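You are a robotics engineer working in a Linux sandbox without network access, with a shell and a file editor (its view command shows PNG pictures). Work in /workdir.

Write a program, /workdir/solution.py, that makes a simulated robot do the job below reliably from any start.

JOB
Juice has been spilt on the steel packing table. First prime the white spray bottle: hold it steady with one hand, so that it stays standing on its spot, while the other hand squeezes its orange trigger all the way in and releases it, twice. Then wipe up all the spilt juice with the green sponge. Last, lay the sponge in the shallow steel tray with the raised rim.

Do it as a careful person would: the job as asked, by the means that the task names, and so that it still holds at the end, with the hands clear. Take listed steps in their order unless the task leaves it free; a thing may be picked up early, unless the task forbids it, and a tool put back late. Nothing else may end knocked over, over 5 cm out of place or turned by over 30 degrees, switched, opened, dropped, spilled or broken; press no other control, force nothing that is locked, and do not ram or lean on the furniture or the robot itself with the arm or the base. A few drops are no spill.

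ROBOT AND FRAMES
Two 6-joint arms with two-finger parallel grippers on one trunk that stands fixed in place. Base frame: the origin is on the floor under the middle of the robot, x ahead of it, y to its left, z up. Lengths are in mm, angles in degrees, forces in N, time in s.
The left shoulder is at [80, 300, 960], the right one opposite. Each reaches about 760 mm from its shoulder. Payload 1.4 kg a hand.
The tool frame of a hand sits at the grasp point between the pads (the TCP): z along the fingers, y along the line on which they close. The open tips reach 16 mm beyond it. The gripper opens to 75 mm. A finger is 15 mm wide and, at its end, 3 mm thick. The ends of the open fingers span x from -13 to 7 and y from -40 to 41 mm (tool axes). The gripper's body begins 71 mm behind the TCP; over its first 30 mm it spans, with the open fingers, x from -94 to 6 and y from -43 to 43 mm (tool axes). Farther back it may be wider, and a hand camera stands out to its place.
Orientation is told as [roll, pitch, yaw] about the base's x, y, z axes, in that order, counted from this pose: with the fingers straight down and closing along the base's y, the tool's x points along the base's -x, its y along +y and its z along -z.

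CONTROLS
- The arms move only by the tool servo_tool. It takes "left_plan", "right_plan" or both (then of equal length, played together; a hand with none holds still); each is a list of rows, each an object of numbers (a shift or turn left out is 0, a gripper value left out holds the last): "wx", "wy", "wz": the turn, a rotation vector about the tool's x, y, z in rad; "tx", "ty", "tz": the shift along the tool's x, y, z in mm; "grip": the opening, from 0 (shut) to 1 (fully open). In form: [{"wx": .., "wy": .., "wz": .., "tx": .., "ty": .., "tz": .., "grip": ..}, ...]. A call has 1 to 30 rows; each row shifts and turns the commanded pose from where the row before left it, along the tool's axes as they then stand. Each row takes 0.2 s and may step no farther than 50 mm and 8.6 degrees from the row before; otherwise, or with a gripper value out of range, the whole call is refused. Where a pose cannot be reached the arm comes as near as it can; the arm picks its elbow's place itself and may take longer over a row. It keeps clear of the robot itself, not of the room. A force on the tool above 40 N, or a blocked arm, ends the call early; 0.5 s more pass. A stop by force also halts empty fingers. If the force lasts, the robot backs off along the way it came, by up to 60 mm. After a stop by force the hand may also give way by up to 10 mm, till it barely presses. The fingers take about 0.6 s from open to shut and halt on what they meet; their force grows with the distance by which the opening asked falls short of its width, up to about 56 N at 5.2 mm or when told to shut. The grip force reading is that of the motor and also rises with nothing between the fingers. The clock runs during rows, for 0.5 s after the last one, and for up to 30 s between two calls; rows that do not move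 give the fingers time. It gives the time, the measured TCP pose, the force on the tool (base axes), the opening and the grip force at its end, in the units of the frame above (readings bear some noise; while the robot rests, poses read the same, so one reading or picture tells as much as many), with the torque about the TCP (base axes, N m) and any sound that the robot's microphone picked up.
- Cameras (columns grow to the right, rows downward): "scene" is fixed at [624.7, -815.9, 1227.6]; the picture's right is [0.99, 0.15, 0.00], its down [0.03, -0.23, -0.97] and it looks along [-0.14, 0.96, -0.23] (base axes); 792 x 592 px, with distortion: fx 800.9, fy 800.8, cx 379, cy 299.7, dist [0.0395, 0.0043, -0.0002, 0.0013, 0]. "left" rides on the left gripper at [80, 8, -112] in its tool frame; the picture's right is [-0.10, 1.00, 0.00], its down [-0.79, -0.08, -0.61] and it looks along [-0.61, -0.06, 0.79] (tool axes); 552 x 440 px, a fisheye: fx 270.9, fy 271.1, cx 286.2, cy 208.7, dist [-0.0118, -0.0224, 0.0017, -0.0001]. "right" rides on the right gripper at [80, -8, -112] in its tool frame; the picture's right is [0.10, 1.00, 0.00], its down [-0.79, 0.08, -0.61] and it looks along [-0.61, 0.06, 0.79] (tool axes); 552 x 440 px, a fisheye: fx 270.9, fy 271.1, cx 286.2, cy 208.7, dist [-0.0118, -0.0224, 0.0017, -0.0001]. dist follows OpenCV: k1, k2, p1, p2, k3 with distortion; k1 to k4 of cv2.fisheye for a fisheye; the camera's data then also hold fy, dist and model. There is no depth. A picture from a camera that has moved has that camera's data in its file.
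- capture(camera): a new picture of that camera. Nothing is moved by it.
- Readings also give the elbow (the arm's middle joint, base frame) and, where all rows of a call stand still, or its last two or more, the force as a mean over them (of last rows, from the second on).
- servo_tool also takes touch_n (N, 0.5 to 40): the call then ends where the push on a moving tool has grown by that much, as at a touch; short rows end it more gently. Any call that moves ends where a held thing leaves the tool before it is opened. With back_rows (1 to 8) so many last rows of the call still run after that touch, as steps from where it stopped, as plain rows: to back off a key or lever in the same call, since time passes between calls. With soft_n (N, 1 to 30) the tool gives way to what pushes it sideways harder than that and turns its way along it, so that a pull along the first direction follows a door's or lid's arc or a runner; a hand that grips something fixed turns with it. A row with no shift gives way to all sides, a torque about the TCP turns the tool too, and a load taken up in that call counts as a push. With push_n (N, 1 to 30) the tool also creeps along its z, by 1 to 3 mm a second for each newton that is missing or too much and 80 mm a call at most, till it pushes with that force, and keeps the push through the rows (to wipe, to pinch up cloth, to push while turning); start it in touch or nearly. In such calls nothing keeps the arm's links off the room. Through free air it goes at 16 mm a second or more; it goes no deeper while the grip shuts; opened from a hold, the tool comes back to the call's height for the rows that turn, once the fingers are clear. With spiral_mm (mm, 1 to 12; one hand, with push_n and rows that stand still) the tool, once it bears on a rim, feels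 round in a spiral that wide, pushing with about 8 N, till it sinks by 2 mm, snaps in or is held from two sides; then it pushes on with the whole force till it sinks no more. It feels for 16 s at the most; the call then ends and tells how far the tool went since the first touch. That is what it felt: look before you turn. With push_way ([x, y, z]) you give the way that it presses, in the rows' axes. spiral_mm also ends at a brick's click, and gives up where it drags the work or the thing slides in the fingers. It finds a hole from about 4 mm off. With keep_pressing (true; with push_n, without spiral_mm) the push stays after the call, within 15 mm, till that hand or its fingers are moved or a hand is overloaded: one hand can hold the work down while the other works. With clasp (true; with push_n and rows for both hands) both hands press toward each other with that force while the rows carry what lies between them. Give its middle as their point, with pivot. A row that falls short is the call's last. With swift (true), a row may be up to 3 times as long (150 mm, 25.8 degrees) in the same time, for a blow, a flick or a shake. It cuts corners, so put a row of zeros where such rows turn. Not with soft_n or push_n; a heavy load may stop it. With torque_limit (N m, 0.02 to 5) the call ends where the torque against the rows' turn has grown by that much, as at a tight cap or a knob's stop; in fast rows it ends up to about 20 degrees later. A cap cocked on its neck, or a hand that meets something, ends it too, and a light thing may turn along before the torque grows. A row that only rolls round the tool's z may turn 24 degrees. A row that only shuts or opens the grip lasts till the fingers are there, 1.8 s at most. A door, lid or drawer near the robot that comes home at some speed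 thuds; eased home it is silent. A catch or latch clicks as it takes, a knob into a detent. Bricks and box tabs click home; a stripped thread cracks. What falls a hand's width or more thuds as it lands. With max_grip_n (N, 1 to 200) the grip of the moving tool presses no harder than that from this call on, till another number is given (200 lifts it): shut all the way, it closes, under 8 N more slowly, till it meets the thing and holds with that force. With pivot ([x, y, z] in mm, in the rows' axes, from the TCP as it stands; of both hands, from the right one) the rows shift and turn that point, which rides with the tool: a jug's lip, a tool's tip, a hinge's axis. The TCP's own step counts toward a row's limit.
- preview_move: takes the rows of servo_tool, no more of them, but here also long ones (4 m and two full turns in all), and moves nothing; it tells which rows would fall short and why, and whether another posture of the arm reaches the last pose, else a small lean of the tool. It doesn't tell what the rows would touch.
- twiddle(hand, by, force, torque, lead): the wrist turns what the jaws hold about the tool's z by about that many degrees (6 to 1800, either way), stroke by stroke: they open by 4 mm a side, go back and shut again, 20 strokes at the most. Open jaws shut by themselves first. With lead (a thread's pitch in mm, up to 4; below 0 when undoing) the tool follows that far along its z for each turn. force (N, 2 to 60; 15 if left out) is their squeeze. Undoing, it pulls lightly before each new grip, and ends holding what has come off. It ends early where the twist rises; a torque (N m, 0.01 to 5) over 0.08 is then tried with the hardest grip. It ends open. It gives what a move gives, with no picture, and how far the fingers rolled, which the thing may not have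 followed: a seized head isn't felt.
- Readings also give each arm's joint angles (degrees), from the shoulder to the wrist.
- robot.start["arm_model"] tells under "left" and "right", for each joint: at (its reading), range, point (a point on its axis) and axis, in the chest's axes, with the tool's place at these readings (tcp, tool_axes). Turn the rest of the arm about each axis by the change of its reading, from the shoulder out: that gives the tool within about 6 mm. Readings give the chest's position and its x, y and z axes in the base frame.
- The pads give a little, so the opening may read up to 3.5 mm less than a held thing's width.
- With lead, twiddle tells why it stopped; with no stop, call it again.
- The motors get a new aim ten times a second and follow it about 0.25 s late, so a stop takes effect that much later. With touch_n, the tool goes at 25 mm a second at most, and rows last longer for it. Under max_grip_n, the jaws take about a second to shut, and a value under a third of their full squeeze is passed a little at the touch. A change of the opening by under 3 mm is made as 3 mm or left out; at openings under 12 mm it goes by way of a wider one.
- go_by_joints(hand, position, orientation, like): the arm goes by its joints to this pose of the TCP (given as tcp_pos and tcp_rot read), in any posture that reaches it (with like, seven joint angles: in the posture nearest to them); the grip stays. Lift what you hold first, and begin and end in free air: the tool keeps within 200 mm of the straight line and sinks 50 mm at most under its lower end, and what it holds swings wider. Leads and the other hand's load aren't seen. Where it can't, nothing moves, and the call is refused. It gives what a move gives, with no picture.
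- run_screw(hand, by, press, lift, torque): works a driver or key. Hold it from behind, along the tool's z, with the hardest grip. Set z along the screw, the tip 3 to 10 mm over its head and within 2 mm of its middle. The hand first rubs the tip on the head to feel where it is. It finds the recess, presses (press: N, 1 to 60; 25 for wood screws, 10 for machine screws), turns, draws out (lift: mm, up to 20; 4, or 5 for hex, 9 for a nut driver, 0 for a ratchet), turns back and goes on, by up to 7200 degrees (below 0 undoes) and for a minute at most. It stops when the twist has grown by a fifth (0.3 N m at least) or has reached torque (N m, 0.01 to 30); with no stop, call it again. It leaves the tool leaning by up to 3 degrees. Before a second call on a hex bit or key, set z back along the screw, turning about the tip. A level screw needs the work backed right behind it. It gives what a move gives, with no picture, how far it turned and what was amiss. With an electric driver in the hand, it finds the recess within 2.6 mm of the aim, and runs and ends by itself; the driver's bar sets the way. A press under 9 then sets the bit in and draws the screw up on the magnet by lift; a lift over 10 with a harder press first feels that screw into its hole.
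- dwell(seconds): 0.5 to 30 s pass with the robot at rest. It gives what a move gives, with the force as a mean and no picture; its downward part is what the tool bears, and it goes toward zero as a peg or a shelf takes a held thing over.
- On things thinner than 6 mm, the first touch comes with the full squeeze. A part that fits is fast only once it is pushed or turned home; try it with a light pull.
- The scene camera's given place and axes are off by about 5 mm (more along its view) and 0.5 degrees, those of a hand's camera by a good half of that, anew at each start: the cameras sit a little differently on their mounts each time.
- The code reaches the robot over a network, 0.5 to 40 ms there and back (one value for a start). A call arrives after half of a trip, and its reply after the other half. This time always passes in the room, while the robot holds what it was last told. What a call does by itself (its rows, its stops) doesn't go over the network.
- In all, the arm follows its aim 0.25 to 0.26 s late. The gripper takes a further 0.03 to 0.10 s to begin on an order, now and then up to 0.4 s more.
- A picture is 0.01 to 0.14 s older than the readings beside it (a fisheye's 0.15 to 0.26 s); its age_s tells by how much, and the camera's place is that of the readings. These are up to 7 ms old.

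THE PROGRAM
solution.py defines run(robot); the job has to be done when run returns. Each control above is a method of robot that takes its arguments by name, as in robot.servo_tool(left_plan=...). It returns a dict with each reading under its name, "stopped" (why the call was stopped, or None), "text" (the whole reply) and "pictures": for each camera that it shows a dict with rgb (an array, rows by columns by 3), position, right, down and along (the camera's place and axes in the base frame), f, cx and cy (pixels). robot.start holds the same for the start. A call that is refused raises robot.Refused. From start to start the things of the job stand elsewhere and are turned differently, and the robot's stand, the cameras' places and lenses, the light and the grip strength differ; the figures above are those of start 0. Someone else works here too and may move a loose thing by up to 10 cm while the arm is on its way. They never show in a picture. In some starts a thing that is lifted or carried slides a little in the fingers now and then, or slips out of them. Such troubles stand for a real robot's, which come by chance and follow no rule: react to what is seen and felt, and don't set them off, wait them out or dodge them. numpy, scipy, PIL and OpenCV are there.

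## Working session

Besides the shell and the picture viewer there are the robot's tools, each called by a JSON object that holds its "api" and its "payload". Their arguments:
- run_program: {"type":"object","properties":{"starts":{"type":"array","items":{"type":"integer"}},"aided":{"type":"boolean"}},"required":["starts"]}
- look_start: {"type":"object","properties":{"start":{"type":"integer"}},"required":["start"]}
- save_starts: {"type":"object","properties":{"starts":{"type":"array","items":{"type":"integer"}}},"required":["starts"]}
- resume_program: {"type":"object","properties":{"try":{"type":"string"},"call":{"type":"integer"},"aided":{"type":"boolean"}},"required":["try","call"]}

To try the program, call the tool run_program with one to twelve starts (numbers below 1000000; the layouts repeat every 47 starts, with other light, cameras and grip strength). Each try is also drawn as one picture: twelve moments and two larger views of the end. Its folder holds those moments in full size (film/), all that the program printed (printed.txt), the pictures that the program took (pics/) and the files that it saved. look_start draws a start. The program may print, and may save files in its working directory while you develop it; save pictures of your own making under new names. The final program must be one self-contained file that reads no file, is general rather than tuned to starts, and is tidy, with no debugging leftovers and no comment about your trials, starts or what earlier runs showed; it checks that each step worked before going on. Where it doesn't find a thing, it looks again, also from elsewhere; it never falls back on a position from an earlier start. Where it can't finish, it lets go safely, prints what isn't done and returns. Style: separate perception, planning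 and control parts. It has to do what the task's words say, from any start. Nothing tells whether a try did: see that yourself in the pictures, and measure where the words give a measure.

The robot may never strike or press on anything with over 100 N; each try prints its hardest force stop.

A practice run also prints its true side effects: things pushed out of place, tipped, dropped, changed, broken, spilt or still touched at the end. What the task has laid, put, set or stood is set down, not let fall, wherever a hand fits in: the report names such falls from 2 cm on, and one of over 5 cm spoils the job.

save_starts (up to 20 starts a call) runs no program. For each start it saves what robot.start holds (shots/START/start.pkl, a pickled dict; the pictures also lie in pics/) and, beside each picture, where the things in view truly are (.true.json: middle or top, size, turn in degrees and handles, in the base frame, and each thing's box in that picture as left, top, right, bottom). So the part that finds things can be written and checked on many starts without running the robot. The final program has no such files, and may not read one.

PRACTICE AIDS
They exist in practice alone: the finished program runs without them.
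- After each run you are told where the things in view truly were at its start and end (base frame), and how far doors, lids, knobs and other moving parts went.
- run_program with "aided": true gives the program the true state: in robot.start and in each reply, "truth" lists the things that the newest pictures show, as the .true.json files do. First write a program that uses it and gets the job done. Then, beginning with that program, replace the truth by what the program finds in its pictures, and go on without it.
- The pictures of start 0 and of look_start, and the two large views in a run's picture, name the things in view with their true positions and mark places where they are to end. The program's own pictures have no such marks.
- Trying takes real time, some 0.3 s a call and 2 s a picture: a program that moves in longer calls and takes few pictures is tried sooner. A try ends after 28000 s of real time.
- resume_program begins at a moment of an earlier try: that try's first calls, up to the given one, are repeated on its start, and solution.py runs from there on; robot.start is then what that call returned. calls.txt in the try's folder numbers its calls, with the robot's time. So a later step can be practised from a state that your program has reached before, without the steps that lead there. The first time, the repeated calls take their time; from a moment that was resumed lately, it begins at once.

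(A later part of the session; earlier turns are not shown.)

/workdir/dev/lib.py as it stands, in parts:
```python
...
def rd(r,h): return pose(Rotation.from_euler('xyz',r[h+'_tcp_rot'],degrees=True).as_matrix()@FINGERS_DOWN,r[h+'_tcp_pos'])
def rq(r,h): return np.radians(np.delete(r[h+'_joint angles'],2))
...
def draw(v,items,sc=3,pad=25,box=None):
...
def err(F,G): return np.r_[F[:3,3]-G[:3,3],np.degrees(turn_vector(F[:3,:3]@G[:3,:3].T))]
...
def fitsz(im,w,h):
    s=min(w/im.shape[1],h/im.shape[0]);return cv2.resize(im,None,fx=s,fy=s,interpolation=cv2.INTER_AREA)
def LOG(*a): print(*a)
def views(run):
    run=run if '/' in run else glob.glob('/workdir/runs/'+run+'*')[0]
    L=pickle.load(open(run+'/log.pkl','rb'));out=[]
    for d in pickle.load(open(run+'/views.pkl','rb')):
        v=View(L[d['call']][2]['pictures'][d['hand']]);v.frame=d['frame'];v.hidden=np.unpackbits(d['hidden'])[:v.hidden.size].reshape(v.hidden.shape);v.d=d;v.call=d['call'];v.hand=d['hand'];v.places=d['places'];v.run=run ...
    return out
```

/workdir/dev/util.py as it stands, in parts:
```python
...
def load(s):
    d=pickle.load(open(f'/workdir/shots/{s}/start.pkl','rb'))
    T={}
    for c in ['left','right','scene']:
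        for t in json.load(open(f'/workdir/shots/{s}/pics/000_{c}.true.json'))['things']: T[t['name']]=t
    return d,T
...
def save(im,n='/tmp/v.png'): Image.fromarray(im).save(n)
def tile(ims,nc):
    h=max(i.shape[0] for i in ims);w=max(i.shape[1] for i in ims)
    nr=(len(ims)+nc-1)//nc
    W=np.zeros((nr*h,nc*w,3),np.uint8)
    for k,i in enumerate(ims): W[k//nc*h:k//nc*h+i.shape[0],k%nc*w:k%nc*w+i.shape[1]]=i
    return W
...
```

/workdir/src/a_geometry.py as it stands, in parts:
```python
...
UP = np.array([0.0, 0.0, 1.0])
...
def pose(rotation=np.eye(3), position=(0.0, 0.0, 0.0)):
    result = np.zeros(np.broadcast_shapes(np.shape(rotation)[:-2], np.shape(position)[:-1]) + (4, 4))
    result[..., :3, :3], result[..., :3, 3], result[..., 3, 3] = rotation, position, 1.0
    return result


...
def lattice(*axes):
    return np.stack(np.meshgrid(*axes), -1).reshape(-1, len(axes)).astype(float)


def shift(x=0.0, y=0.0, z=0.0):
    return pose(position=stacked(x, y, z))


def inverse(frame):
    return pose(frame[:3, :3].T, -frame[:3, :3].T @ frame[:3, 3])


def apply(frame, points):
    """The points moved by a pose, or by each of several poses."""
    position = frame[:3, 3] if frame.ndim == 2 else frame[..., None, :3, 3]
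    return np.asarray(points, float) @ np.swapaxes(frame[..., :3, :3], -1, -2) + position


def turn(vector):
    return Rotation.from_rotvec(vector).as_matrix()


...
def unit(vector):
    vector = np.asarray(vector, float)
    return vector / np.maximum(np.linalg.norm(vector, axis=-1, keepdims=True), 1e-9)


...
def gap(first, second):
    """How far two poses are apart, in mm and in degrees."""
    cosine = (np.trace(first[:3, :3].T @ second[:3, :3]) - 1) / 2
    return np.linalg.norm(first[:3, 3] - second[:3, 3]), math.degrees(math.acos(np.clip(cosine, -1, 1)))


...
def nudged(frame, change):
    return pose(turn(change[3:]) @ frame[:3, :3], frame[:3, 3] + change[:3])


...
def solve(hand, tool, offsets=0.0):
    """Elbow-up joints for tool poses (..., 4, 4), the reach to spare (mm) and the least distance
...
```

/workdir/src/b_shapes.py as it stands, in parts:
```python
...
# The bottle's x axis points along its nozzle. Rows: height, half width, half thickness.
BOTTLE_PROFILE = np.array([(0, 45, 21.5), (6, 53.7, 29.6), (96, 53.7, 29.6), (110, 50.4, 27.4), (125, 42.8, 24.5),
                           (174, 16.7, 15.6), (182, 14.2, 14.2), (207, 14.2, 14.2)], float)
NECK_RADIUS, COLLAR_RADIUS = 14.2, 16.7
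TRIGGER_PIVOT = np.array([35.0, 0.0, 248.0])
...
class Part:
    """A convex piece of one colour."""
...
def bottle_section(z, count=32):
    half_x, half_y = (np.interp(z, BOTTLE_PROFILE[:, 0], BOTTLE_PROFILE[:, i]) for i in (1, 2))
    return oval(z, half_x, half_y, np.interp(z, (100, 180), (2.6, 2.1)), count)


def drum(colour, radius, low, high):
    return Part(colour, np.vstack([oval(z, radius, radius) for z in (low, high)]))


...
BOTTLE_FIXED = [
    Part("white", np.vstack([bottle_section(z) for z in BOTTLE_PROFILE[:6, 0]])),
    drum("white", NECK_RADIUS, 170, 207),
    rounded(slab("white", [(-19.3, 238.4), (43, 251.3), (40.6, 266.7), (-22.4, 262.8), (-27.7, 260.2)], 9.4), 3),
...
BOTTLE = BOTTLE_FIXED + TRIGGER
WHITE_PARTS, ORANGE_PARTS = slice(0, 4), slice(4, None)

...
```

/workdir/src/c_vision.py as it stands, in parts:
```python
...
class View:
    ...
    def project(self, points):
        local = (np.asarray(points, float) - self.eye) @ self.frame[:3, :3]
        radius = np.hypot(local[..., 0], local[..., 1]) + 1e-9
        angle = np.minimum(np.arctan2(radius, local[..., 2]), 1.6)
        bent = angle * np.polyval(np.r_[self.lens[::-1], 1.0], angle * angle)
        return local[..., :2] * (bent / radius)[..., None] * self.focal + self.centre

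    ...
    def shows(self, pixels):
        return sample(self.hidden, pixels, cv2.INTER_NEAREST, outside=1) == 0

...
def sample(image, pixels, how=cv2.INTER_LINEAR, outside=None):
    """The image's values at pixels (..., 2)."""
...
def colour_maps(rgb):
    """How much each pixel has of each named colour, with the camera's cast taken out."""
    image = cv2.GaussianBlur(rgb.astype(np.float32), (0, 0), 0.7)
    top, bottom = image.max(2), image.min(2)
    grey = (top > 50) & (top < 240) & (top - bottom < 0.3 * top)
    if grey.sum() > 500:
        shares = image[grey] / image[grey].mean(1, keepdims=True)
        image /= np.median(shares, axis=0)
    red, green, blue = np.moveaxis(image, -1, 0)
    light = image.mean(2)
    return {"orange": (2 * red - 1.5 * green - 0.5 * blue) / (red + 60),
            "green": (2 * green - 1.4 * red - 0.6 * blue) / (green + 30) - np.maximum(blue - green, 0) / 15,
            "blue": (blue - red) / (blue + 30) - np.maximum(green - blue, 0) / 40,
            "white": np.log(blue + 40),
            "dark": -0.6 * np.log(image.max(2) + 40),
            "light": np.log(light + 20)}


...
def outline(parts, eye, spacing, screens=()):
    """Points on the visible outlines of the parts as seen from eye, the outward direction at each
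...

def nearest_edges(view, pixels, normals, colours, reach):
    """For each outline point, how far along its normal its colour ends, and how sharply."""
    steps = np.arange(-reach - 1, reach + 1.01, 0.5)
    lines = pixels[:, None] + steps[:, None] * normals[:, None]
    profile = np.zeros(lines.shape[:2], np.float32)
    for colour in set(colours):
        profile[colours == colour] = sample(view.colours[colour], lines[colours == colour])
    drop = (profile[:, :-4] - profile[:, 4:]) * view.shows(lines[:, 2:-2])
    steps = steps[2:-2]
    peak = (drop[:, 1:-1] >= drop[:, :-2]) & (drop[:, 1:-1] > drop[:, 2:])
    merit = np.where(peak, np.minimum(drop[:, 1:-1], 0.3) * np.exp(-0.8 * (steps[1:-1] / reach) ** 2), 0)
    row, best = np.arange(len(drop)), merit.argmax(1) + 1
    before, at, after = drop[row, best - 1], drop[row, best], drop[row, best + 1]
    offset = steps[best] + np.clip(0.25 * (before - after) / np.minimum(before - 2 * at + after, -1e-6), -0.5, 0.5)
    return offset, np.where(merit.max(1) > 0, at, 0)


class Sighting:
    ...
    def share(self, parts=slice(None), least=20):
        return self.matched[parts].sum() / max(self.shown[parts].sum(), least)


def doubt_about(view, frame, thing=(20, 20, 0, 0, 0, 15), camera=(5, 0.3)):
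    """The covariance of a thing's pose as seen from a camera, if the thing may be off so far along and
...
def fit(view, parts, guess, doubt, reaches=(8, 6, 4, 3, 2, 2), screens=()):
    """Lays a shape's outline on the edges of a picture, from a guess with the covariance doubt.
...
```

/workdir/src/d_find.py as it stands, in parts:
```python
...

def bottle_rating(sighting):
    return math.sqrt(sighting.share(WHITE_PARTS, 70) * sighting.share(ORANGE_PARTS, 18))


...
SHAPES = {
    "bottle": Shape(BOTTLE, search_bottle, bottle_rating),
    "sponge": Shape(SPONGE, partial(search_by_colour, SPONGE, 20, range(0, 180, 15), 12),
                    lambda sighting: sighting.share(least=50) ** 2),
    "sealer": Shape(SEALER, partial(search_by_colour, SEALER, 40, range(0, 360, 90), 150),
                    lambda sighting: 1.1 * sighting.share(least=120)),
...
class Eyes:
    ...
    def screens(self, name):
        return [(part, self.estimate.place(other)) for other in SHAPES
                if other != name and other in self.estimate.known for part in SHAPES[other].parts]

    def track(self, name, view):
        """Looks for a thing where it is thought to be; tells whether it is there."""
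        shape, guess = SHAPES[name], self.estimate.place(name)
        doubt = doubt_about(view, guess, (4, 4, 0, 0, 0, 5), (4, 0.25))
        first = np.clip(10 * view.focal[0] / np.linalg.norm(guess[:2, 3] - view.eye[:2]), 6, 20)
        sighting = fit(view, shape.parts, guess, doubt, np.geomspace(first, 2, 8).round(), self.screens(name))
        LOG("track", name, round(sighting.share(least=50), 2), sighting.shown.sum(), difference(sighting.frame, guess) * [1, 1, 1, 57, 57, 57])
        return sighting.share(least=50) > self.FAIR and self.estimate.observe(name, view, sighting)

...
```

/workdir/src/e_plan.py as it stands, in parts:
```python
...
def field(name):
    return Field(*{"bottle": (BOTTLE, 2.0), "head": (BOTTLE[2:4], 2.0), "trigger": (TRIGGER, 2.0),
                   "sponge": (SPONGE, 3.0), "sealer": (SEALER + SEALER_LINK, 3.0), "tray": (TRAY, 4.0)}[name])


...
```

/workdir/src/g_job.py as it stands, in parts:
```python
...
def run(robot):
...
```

View /tmp/v.png

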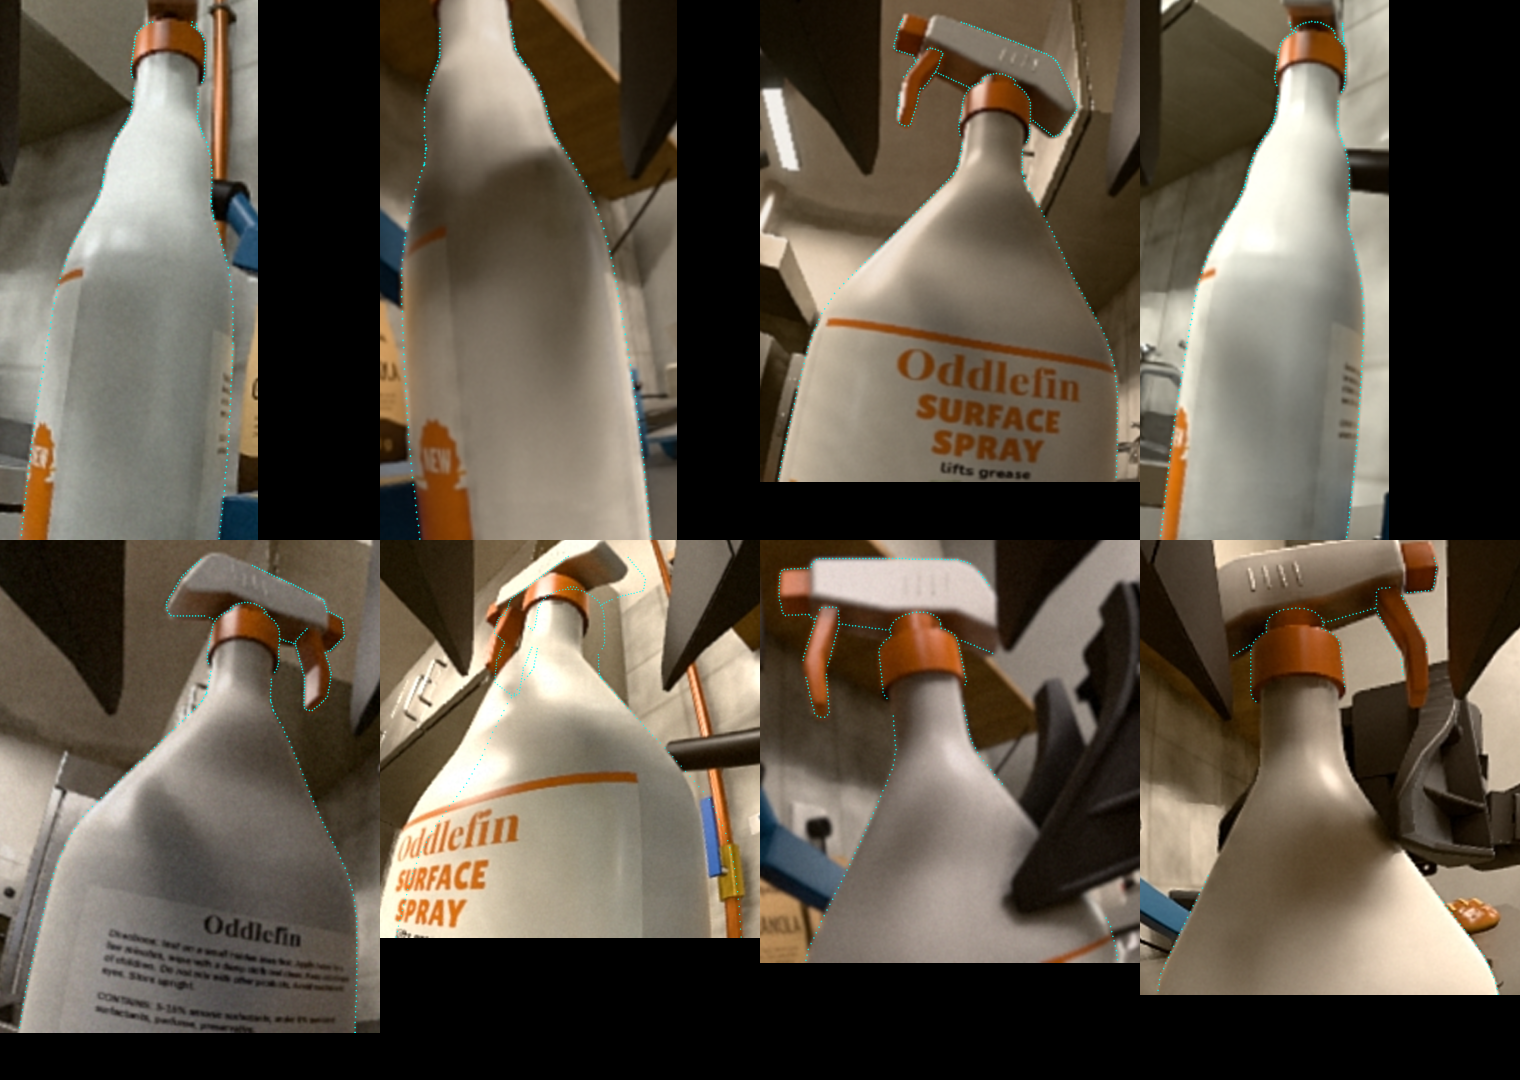

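```bash
cd /workdir && cp -r src old/src_v2 && python3 - <<'EOF'
p='src/b_shapes.py';s=open(p).read()
a=s.index("BOTTLE_PROFILE = ");b=s.index("NECK_RADIUS, COLLAR")
s=s[:a]+'''BOTTLE_PROFILE = np.array([(0, 45, 21.5), (6, 53.7, 29.8), (92, 53.6, 29.6), (101, 52.3, 28.9), (110, 49.8, 27.4),
                           (120, 44.8, 24.8), (134, 37.4, 20.7), (158, 24.6, 20.7), (168, 19.4, 18.7),
                           (180, 13.8, 13.8)], float)
'''+s[b:]
s=s.replace("NECK_RADIUS, COLLAR_RADIUS = 14.2, 16.7","NECK_RADIUS, COLLAR_RADIUS = 13.8, 16.7")
s=s.replace("np.interp(z, (100, 180), (2.6, 2.1))","np.interp(z, (140, 172), (2.47, 2.0))")
s=s.replace('''BOTTLE_PROFILE[:6, 0]])),
    drum("white", NECK_RADIUS, 170, 207),''','''BOTTLE_PROFILE[:7, 0]])),
    Part("white", np.vstack([bottle_section(z) for z in BOTTLE_PROFILE[6:, 0]])),
    drum("white", NECK_RADIUS, 170, 207),''')
s=s.replace("slice(0, 4), slice(4, None)","slice(0, 5), slice(5, None)")
open(p,'w').write(s)
p='src/e_plan.py';s=open(p).read()
s=s.replace('BOTTLE[2:4]','BOTTLE[3:5]');open(p,'w').write(s)

p='src/c_vision.py';s=open(p).read()
a=s.index("def nearest_edges");b=s.index("    peak = (drop")
s=s[:a]+'''def contrast(view, colours, inner, outer):
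    """How clearly the picture changes from pixels inner to pixels outer (outline points, n, 2). A loss of
    the outline's own colour counts in full, any other change in part."""
    own = np.zeros(inner.shape[:2], np.float32)
    for colour in np.unique(colours):
        which = colours == colour
        own[which] = sample(view.colours[colour], inner[which]) - sample(view.colours[colour], outer[which])
    change = np.abs(sample(view.colours["any"], inner) - sample(view.colours["any"], outer)).max(-1)
    return np.maximum(own, np.minimum(ANY * change, CAP))


ANY, CAP = 0.4, 0.12


def nearest_edges(view, pixels, normals, colours, reach):
    """For each outline point, how far along its normal its colour ends, and how sharply."""
    steps = np.arange(-reach, reach + 0.01, 0.5)
    lines = pixels[:, None] + steps[:, None] * normals[:, None]
    drop = contrast(view, colours, lines - normals[:, None], lines + normals[:, None]) * view.shows(lines)
'''+s[b:]
s=s.replace('''"light": np.log(light + 20)}''','''"light": np.log(light + 20),
            "any": np.log(image + 40)}''')
open(p,'w').write(s)

p='src/d_find.py';s=open(p).read()
a=s.index("def bottle_rating")
s=s[:a]+'''def fit_near(view, parts, guess, screens):
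    """The fit of a shape that is within a centimetre or so of the guess."""
    colours = np.array([part.colour for part in parts])
    points, outward, owner = outline(parts, apply(inverse(guess), view.eye), 4.0)
    points, outward = apply(guess, points), outward @ guess[:3, :3].T
    sight = points.mean(0) - view.eye
    margin = max(1.3, 1.5 * np.linalg.norm(sight) / view.focal[0])
    across, steps = unit(np.cross(sight, UP)), np.arange(-14, 15, 2)
    shifts = lattice(steps, steps, np.arange(-12, 13, 4)) @ np.array([across, unit(np.cross(across, sight)), unit(sight)])
    inner, outer = (view.project((points + side * outward)[:, None] + shifts) for side in (-margin, margin))
    merit = np.where(view.shows(outer), np.minimum(contrast(view, colours[owner], inner, outer) / 0.2, 1), 0.4)
    start = shift(*shifts[np.argmax(merit.mean(0) - (shifts ** 2).sum(1) / 60 ** 2)]) @ guess
    doubt = doubt_about(view, start, (4, 4, 0, 0, 0, 5), (4, 0.25))
    first = np.clip(4 * view.focal[0] / np.linalg.norm(sight), 4, 9)
    return fit(view, parts, start, doubt, np.geomspace(first, 2, 7).round(), screens)


'''+s[a:]
a=s.index("        doubt = doubt_about(view, guess, (4, 4, 0, 0, 0, 5), (4, 0.25))\n        first");b=s.index('        LOG("track"')
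s=s[:a]+"        sighting = fit_near(view, shape.parts, guess, self.screens(name))\n"+s[b:]
open(p,'w').write(s)
EOF
cd dev && cat > t10.py <<'EOF'
from lib import *
import lib,os,time
from multiprocessing import Pool
name=sys.argv[1];sh=SHAPES[name]
for kv in sys.argv[2:]: exec(kv,lib.__dict__)
def job(run):
    R=np.random.default_rng(0);o=[];seen=[]
    for v in views(run):
        if name not in v.places: continue
        g=v.places[name];e=apply(inverse(g),v.eye);t=apply(inverse(g),v.d['tools'][v.hand][:3,3])
        if np.hypot(*t[:2])>140 or (name=='sponge' and (t[2]>110 or np.hypot(*t[:2])>40)) or (name=='bottle' and t[2]<90) or any(np.linalg.norm(e-s)<25 for s in seen): continue
        seen.append(e)
        S=[fit_near(v,sh.parts,nudged(g,np.r_[R.normal(0,4,3),0,0,R.normal(0,.05)]*(k>0)),()) for k in range(5)]
        ref=max(S,key=lambda s:s.share(least=50));W=[]
        for k in range(3):
            a=R.uniform(0,6.3);s=fit_near(v,sh.parts,nudged(ref.frame,np.r_[R.uniform(35,70)*np.array([np.cos(a),np.sin(a),0]),0,0,R.normal(0,.1)]),())
            if gap(s.frame,ref.frame)[0]>10: W.append(s.share(least=50))
        o.append((run[-12:],v.call,ref.share(least=50),[err(s.frame,ref.frame) for s in S],[s.share(least=50) for s in S],W,err(ref.frame,g)))
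    return o
if __name__=='__main__':
    with Pool(2) as P: O=sum(P.map(job,sorted(glob.glob('/workdir/runs/'+os.environ.get('RUNS','01[23]')+'_*'))),[])
    E=np.array([o[3] for o in O]);d=np.linalg.norm(E[...,:3],axis=-1);np.set_printoptions(precision=2)
    print(len(O),'true rating',np.percentile([o[2] for o in O],[0,5,25,50,100]),'false',np.percentile(sum([o[5] for o in O],[]),[50,90,98,100]))
    print('off>3mm',(d>3).mean().round(3),'yaw>3',(abs(E[...,5])>3).mean().round(3))
    for o,dd in zip(O,d):
        if (dd>4).sum()>1 or o[2]<.55: print(o[0],o[1],dd.round(),np.array(o[4]),o[6][[0,1,2,5]].round())
EOF
export OMP_NUM_THREADS=1 OPENBLAS_NUM_THREADS=1; time python3 t10.py bottle; python3 t10.py bottle ANY=0 | head -2;  python3 t10.py bottle ANY=0.7 CAP=0.2 | head -2
```

```text
77 true rating [0.48 0.57 0.76 0.79 0.94] false [0.25 0.39 0.52 0.61]
off>3mm 0.049 yaw>3 0.01
/012_start10 26 [1. 6. 0. 6. 7.] [0.71 0.71 0.75 0.74 0.73] [ 1. -1.  2. -2.]
013_start146 63 [0. 1. 1. 0. 1.] [0.53 0.49 0.51 0.52 0.51] [-0. -4. -3.  2.]
013_start146 69 [0. 5. 4. 4. 9.] [0.5  0.5  0.5  0.48 0.46] [ 4. -4. -2. -2.]
013_start160 76 [1. 1. 3. 1. 0.] [0.48 0.47 0.46 0.48 0.49] [-1. -6.  3.  5.]
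013_start160 80 [0. 4. 0. 1. 0.] [0.46 0.45 0.46 0.46 0.48] [-0. -5.  1.  3.]
013_start160 89 [0. 8. 9. 9. 0.] [0.58 0.5  0.49 0.5  0.56] [ 1.  4.  4. -2.]
013_start160 105 [ 6.  1. 11.  0. 10.] [0.38 0.6  0.4  0.62 0.36] [ -3.   5.   2. -11.]
77 true rating [0.45 0.47 0.6  0.68 0.89] false [0.18 0.33 0.44 0.56]
off>3mm 0.057 yaw>3 0.029
77 true rating [0.49 0.58 0.79 0.82 0.96] false [0.3  0.42 0.56 0.68]
off>3mm 0.088 yaw>3 0.018
real	1m44.249s
user	3m4.434s
sys	0m5.892s
```

```bash
cd /workdir/dev && cat > show.py <<'EOF'
from lib import *
name=sys.argv[1];ims=[];n=sum(a.isdigit() for a in sys.argv[2:])
for c in sys.argv[2:]:
    if not c.isdigit(): V={v.call:v for v in views(c)};continue
    v=V[min(V,key=lambda k:abs(k-int(c)))];g=v.places[name];sh=SHAPES[name]
    s=fit_near(v,sh.parts,g,())
    print(v.call,round(s.share(),2),err(s.frame,g)[[0,1,2,5]],'tcp in thing',apply(inverse(s.frame),v.d['tools'][v.hand][:3,3]))
    ims.append(fitsz(draw(v,[(sh.parts,s.frame)],3,pad=45),1500//min(n,4),700 if n<5 else 440))
save(tile(ims,min(len(ims),4)))
EOF
python3 show.py bottle 013_start146 63 69 86 98 013_start160 76 89 97 105; sed -n '14,50p' ../runs/013_start146/log.txt | grep -v "servo stop" | cut -c1-90
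```

```text
63 0.53 [-0.1 -3.5 -2.5  2. ] tcp in thing [  7.6 -87.  174.9]
69 0.5 [ 3.5 -3.7 -2.3 -1.8] tcp in thing [ 11.  -50.2 185.3]
86 0.61 [-1.7  1.3 -0.8 -1.1] tcp in thing [ 16.   -8.5 197.3]
98 0.77 [-3.3  7.3  5.8 -2.7] tcp in thing [  2.   -8.7 175.6]
76 0.48 [-1.  -5.9  4.   4.9] tcp in thing [  5.  -86.3 174.8]
89 0.58 [ 0.6  3.7  3.6 -1.6] tcp in thing [ 18.8 -22.  189.5]
96 0.63 [ 1.4  2.2  2.9 -2.2] tcp in thing [ 15.2  -8.1 192.4]
105 0.38 [-0.7 -0.7  0.5 -5.4] tcp in thing [  0.1  -6.8 191.9]
35 73s hold 51.58 52.6 30.9
63 105s track bottle 0.36 253 [ 1.2 -2.6  1.5  0.1  0.1  4. ]
64 105s track bottle 0.35 252 [-0.3  0.1  0.   0.1  0.1  0.6]
69 111s track bottle 0.31 281 [ 4.1 -2.7  3.7  0.1  0.1  1.8]
76 118s track bottle 0.33 265 [ 0.4 -0.6  1.  -0.   0.2  0.2]
79 121s track bottle 0.46 262 [-1.2  3.1  0.6 -0.1  0.1 -1.4]
86 127s track bottle 0.43 262 [ 0.1  0.6 -1.8 -0.   0.1 -1.5]
88 129s squeeze 64.64 65.0 0.1
89 130s squeeze 60.64 61.0 0.1
90 131s squeeze 56.64 57.0 0.2
91 132s squeeze 52.64 53.0 0.1
92 134s squeeze 48.64 49.0 0.0
93 135s squeeze 44.64 45.0 0.1
94 136s squeeze 40.64 41.1 0.7
95 137s squeeze 36.64 37.1 0.2
96 138s squeeze 32.64 34.2 14.9
97 139s squeezed 33.8 43.8
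99 141s SETBACK priming the bottle the trigger has not gone all the way in
106 153s track sealer 0.79 228 [ 4.4 -0.2  2.3 -0.1 -0.1 -1. ]
106 153s track sealer 0.83 294 [ 2.2 -1.3  0.1 -0.2 -0.1  0.1]
106 153s find bottle [0.86, 0.8]
106 153s plan 2.57 left [-24.4   1.2 125.4] [ 6.   0.1 -8.3  1.3  3.8] [0. 0. 0. 0. 0. 0.]
109 172s track bottle 0.5 186 [-5.1  1.2 -2.1 -0.   0.1  1.2]
112 175s track bottle 0.51 161 [-3.3  0.6 -2.5 -0.1  0.2 -0.3]
116 179s track bottle 0.64 134 [-1.6  0.6 -2.2 -0.   0.1 -0.3]
121 184s track bottle 0.68 125 [-0.6  1.4 -2.8  0.   0.   0.6]
125 187s track bottle 0.68 116 [-0.8 -0.1  0.2 -0.1  0.1 -0.2]
127 190s hold 47.99 49.8 10.2
129 197s track bottle 0.65 246 [-0.5  0.5  4.2  0.  -0.3 -0.6]
130 197s track bottle 0.65 248 [ 1.1  0.6  1.   0.  -0.2  0.1]
133 201s track bottle 0.64 266 [ 0.2 -0.9  0.9  0.2 -0.2  0.2]
138 205s track bottle 0.67 276 [ 1.8  0.4 -0.6  0.2 -0.3 -0.5]
141 208s track bottle 0.68 270 [ 0.8  0.4  1.2  0.1 -0.1  0. ]
144 211s track bottle 0.54 262 [-0.5 -0.   1.6  0.  -0.1 -0.3]
145 212s squeeze 64.45 65.9 0.0
146 213s squeeze 60.45 61.3 7.1
```

View /tmp/v.png

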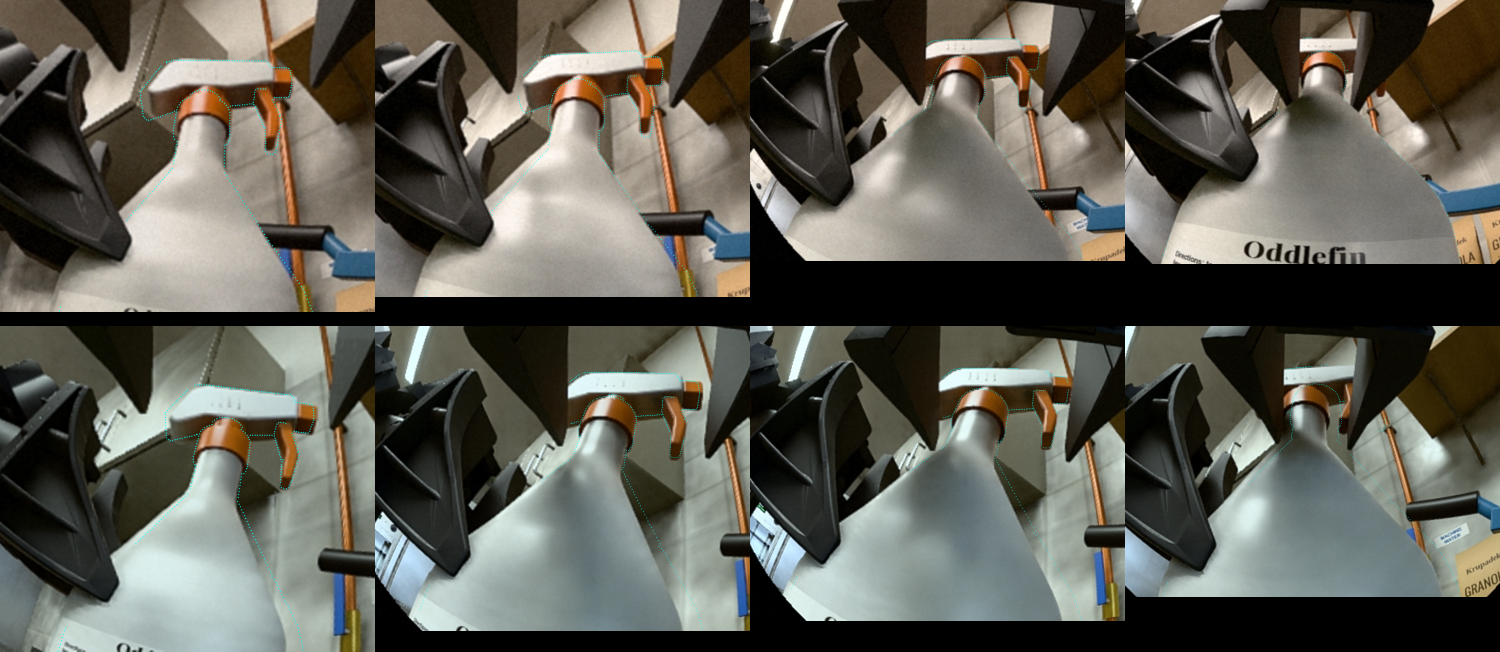

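```bash
cd /workdir/dev && cat > pos.py <<'EOF'
from lib import *
run=glob.glob('/workdir/runs/'+sys.argv[1]+'*')[0];L=pickle.load(open(run+'/log.pkl','rb'));h={'l':'left','r':'right'}[sys.argv[2]];last=L[0][2]
for i,(n,k,r) in enumerate(L):
    if n=='servo_tool' and int(sys.argv[3])<=i<=int(sys.argv[4]) and (h+'_plan' in k or len(sys.argv)>5):
        T=rd(last,h);A=T.copy()
        for w in k.get(h+'_plan',[]): T=T@pose(turn([w['wx'],w['wy'],w['wz']]),(w['tx'],w['ty'],w['tz']))
        print(i,'ask',err(T,A)[:3].round().astype(int),np.array(r[h+'_tcp_pos']).round().astype(int),np.degrees(rq(r,h)),'sp',int(solve(h,rd(r,h))[1]),'F',np.round(r[h+'_ft_force']).astype(int),r[h+'_width'],r[h+'_finger_force'],'STOP' if r['stopped'] else '')
    if 'time_s' in r:last=r
EOF
python3 pos.py 013_start146 r 77 97;python3 pos.py 013_start146 l 35 62 | awk 'NR%2==1'
```

```text
77 ask [ 9  8 -2] [ 653  160 1098] [ 35.9  64.8  42.  -36.3  83.6   9.1] sp 15 F [-10  -7   0] 75.0 0.1 
78 ask [-2  1  4] [ 652  161 1098] [ 35.9  64.8  41.9 -36.4  83.    9.2] sp 15 F [-9 -7  0] 75.0 0.1 
80 ask [-2  2  0] [ 650  163 1100] [ 35.9  64.8  41.9 -36.8  82.3   9. ] sp 15 F [6 4 1] 75.0 0.0 
81 ask [ 0  1 -3] [ 650  164 1098] [ 35.8  65.   41.7 -36.5  81.6   9.1] sp 15 F [-8 -5  0] 75.0 0.2 
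82 ask [9 8 1] [ 658  170 1099] [ 36.3  70.4  30.  -29.3  83.8   8.8] sp 5 F [-7 -5  0] 75.0 0.0 
83 ask [-3  1  5] [ 656  173 1103] [ 36.6  70.9  28.7 -29.1  83.7   8.7] sp 4 F [-3 -3  0] 75.0 0.0 
84 ask [ 3 -3 -2] [ 659  171 1098] [ 36.6  71.   29.2 -29.3  84.7   8.6] sp 4 F [2 1 0] 75.0 0.0 
85 ask [-2  0  6] [ 658  171 1102] [ 36.6  71.   29.3 -30.3  84.7   8.5] sp 4 F [1 0 2] 75.0 0.0 
87 ask [ 0  1 -4] [ 658  172 1100] [ 36.6  71.   29.5 -30.3  84.5   8.6] sp 5 F [5 3 1] 75.0 0.0 
88 ask [0 0 0] [ 658  172 1098] [ 36.6  71.   29.6 -30.   84.4   8.6] sp 4 F [-1 -1  0] 65.0 0.1 
89 ask [-4  3  4] [ 655  177 1089] [ 37.1  70.9  30.9 -30.3  84.8   8.5] sp 6 F [6 5 0] 61.0 0.1 
90 ask [-3  4 -7] [ 652  181 1087] [ 37.6  70.7  31.4 -30.3  85.2   8.4] sp 6 F [1 0 0] 57.0 0.2 
91 ask [-3  4 -1] [ 648  185 1086] [ 38.   70.7  31.7 -30.4  85.4   8.1] sp 6 F [ 2  1 -1] 53.0 0.1 
92 ask [-3  3  0] [ 645  189 1086] [ 38.5  70.7  32.  -31.   85.7   8. ] sp 6 F [ 2  2 -1] 49.0 0.0 
93 ask [-4  4  2] [ 645  189 1086] [ 38.7  70.6  32.2 -31.   86.3   7.8] sp 6 F [8 5 0] 45.0 0.1 
94 ask [-1  1  0] [ 645  188 1086] [ 38.7  70.6  32.4 -31.5  86.9   7.8] sp 7 F [-2 -3 -2] 41.1 0.7 
95 ask [-1  0  2] [ 646  188 1086] [ 38.9  70.6  32.4 -31.5  87.6   7.5] sp 7 F [ 0 -2 -2] 37.1 0.2 
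96 ask [-1  1  0] [ 646  188 1087] [ 39.   70.3  32.9 -31.9  88.1   7.3] sp 7 F [9 7 0] 34.2 14.9 
97 ask [0 0 0] [ 646  188 1086] [ 39.   70.4  32.9 -31.9  88.    7.1] sp 7 F [2 0 0] 33.8 43.8 
35 ask [0 0 0] [ 629  215 1026] [  0.   24.4 100.2 -23.6  56.6  -9.4] sp 140 F [-5  0  1] 52.6 30.9 
37 ask [1 0 9] [ 629  215 1028] [  0.   24.3  99.3 -21.7  56.6  -9.7] sp 137 F [ 2  0 -4] 52.6 29.9 
39 ask [ 1 -2  6] [ 629  214 1029] [  0.   24.3  99.2 -21.8  56.4  -9.8] sp 136 F [ 0  0 -5] 52.6 30.2 
41 ask [ 1 -1  5] [ 629  214 1030] [ -0.1  24.4  99.4 -22.5  55.9  -9.6] sp 137 F [ 2  0 -3] 52.6 30.5 
43 ask [ 1 -1  4] [ 630  212 1031] [ -0.1  24.7  99.5 -23.9  55.1  -9.4] sp 138 F [-1 -1 -4] 52.6 30.3 
45 ask [-3  0  8] [ 631  214 1031] [ -2.3  27.2  94.7 -19.4  46.  -12.7] sp 123 F [ 0  0 -8] 52.6 29.8 
47 ask [ 0 -1  2] [ 629  212 1032] [ -2.3  27.2  94.7 -19.5  45.  -13. ] sp 123 F [-1  0 -8] 52.6 29.6 
49 ask [1 1 2] [ 629  213 1032] [ -2.3  27.2  94.7 -19.5  45.  -13. ] sp 123 F [ 1 -1 -6] 52.6 29.9 
51 ask [1 1 2] [ 629  213 1032] [ -2.4  27.2  94.7 -19.5  45.  -12.9] sp 123 F [ 0  0 -8] 52.6 30.1 
53 ask [-4  1  7] [ 629  215 1034] [ -4.2  30.3  87.9 -12.   36.3 -17.1] sp 104 F [-3 -2 -8] 52.6 29.7 
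55 ask [-2  2 -7] [ 628  213 1032] [ -4.   30.4  87.8 -11.5  36.  -18.2] sp 104 F [-8 -1 -6] 52.6 30.1 
57 ask [ 0  2 -5] [ 629  214 1032] [ -4.   30.4  87.5 -10.5  36.6 -18. ] sp 103 F [-4  1 -2] 52.6 29.7 
59 ask [-1  1 -3] [ 628  216 1030] [ -4.   30.2  87.3  -9.3  37.4 -17.8] sp 102 F [-1  0 -2] 52.6 29.4 
61 ask [-1  1 -3] [ 628  217 1029] [ -4.   30.   87.1  -8.   38.  -17.8] sp 102 F [ 0  1 -2] 52.6 29.6 
```

```bash
cd /workdir/dev && grep -v "track\|squeeze\|find" ../runs/013_start146/log.txt | tail -32 | cut -c1-110; python3 - <<'EOF'
from lib import *
V=views('013_start146');V2=views('013_start143');V3=views('013_start147')
def top(v,x0,x1,y0,y1,sc,z=900):
    y,x=np.meshgrid(np.arange(y1,y0,-1/sc),np.arange(x1,x0,-1/sc));return sample(v.rgb,v.project(np.dstack([x,y,0*x+z])),cv2.INTER_CUBIC)
save(tile([top(v,430,800,-380,260,1.0) for v in (V[-2],V[-1],V2[0],V2[1],V3[0],V3[1])],2))
EOF
```

```text
147 214s servo stop right stopped in row 1 (right hand): the held thing left the tool; the commanded pose is n
148 215s servo stop right stopped in row 1 (right hand): the held thing left the tool; the commanded pose is n
158 224s servo stop right stopped in row 1 (right hand): the held thing left the tool; the commanded pose is n
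159 225s servo stop right stopped in row 1 (right hand): the held thing left the tool; the commanded pose is n
196 271s tray 0.5455558 [ 572. -116.] 3.0
196 271s inspect [1463, 1329] [1.0, 1.0] 2792
196 271s sponge grasp left [ 0.7  0.  -0.7 -3.   0.  22.8]
207 291s servo stop left stopped in row 2 (left hand): the held thing left the tool; the commanded pose is now
207 291s sponge held 34.1 7.8
214 303s pressed -5.5 [2.5, -2.3, 4.9] 15
216 312s wiped [ 3.9  6.5 -3.5] [-5.4, 4.7, 1.3] 7.9
232 331s tray 0.4814379 [568. -90.] 6.0
232 331s inspect [0, 0] [0.65, 0.55] 313
232 331s sponge grasp left [ 0.6  0.  -0.8 -3.   0.  23.5]
250 361s sponge held 33.3 7.7
259 374s pressed -2.75 [7.8, -4.3, 4.1] 3
260 376s wiped [2.7 3.9 0.9] [6.1, -0.4, 2.2] 7.9
273 396s tray 0.48447654 [538. -90.] 6.0
273 396s inspect [14, 0] [0.72, 0.54] 219
273 396s SETBACK wiping up the juice no hand can take the sponge to where it is needed
275 396s tray 0.4894977 [538. -90.] 6.0
275 396s inspect [17, 0] [0.72, 0.52] 225
275 396s sponge grasp left [ 0.6  0.  -0.8 -3.   0.  23.5]
290 432s servo stop left stopped in row 2 (left hand): the held thing left the tool; the commanded pose is now
290 432s sponge held 32.6 8.3
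290 432s SETBACK wiping up the juice there is no clear way for the sponge
296 441s tray 0.4714459 [564. -92.] 6.0
296 441s inspect [0, 0] [0.75, 0.59] 164
296 441s SETBACK wiping up the juice no hand can take the sponge to where it is needed
298 441s tray 0.4586412 [564. -92.] 6.0
298 441s inspect [0, 0] [0.75, 0.6] 165
298 441s SETBACK wiping up the juice no hand can take the sponge to where it is needed
```

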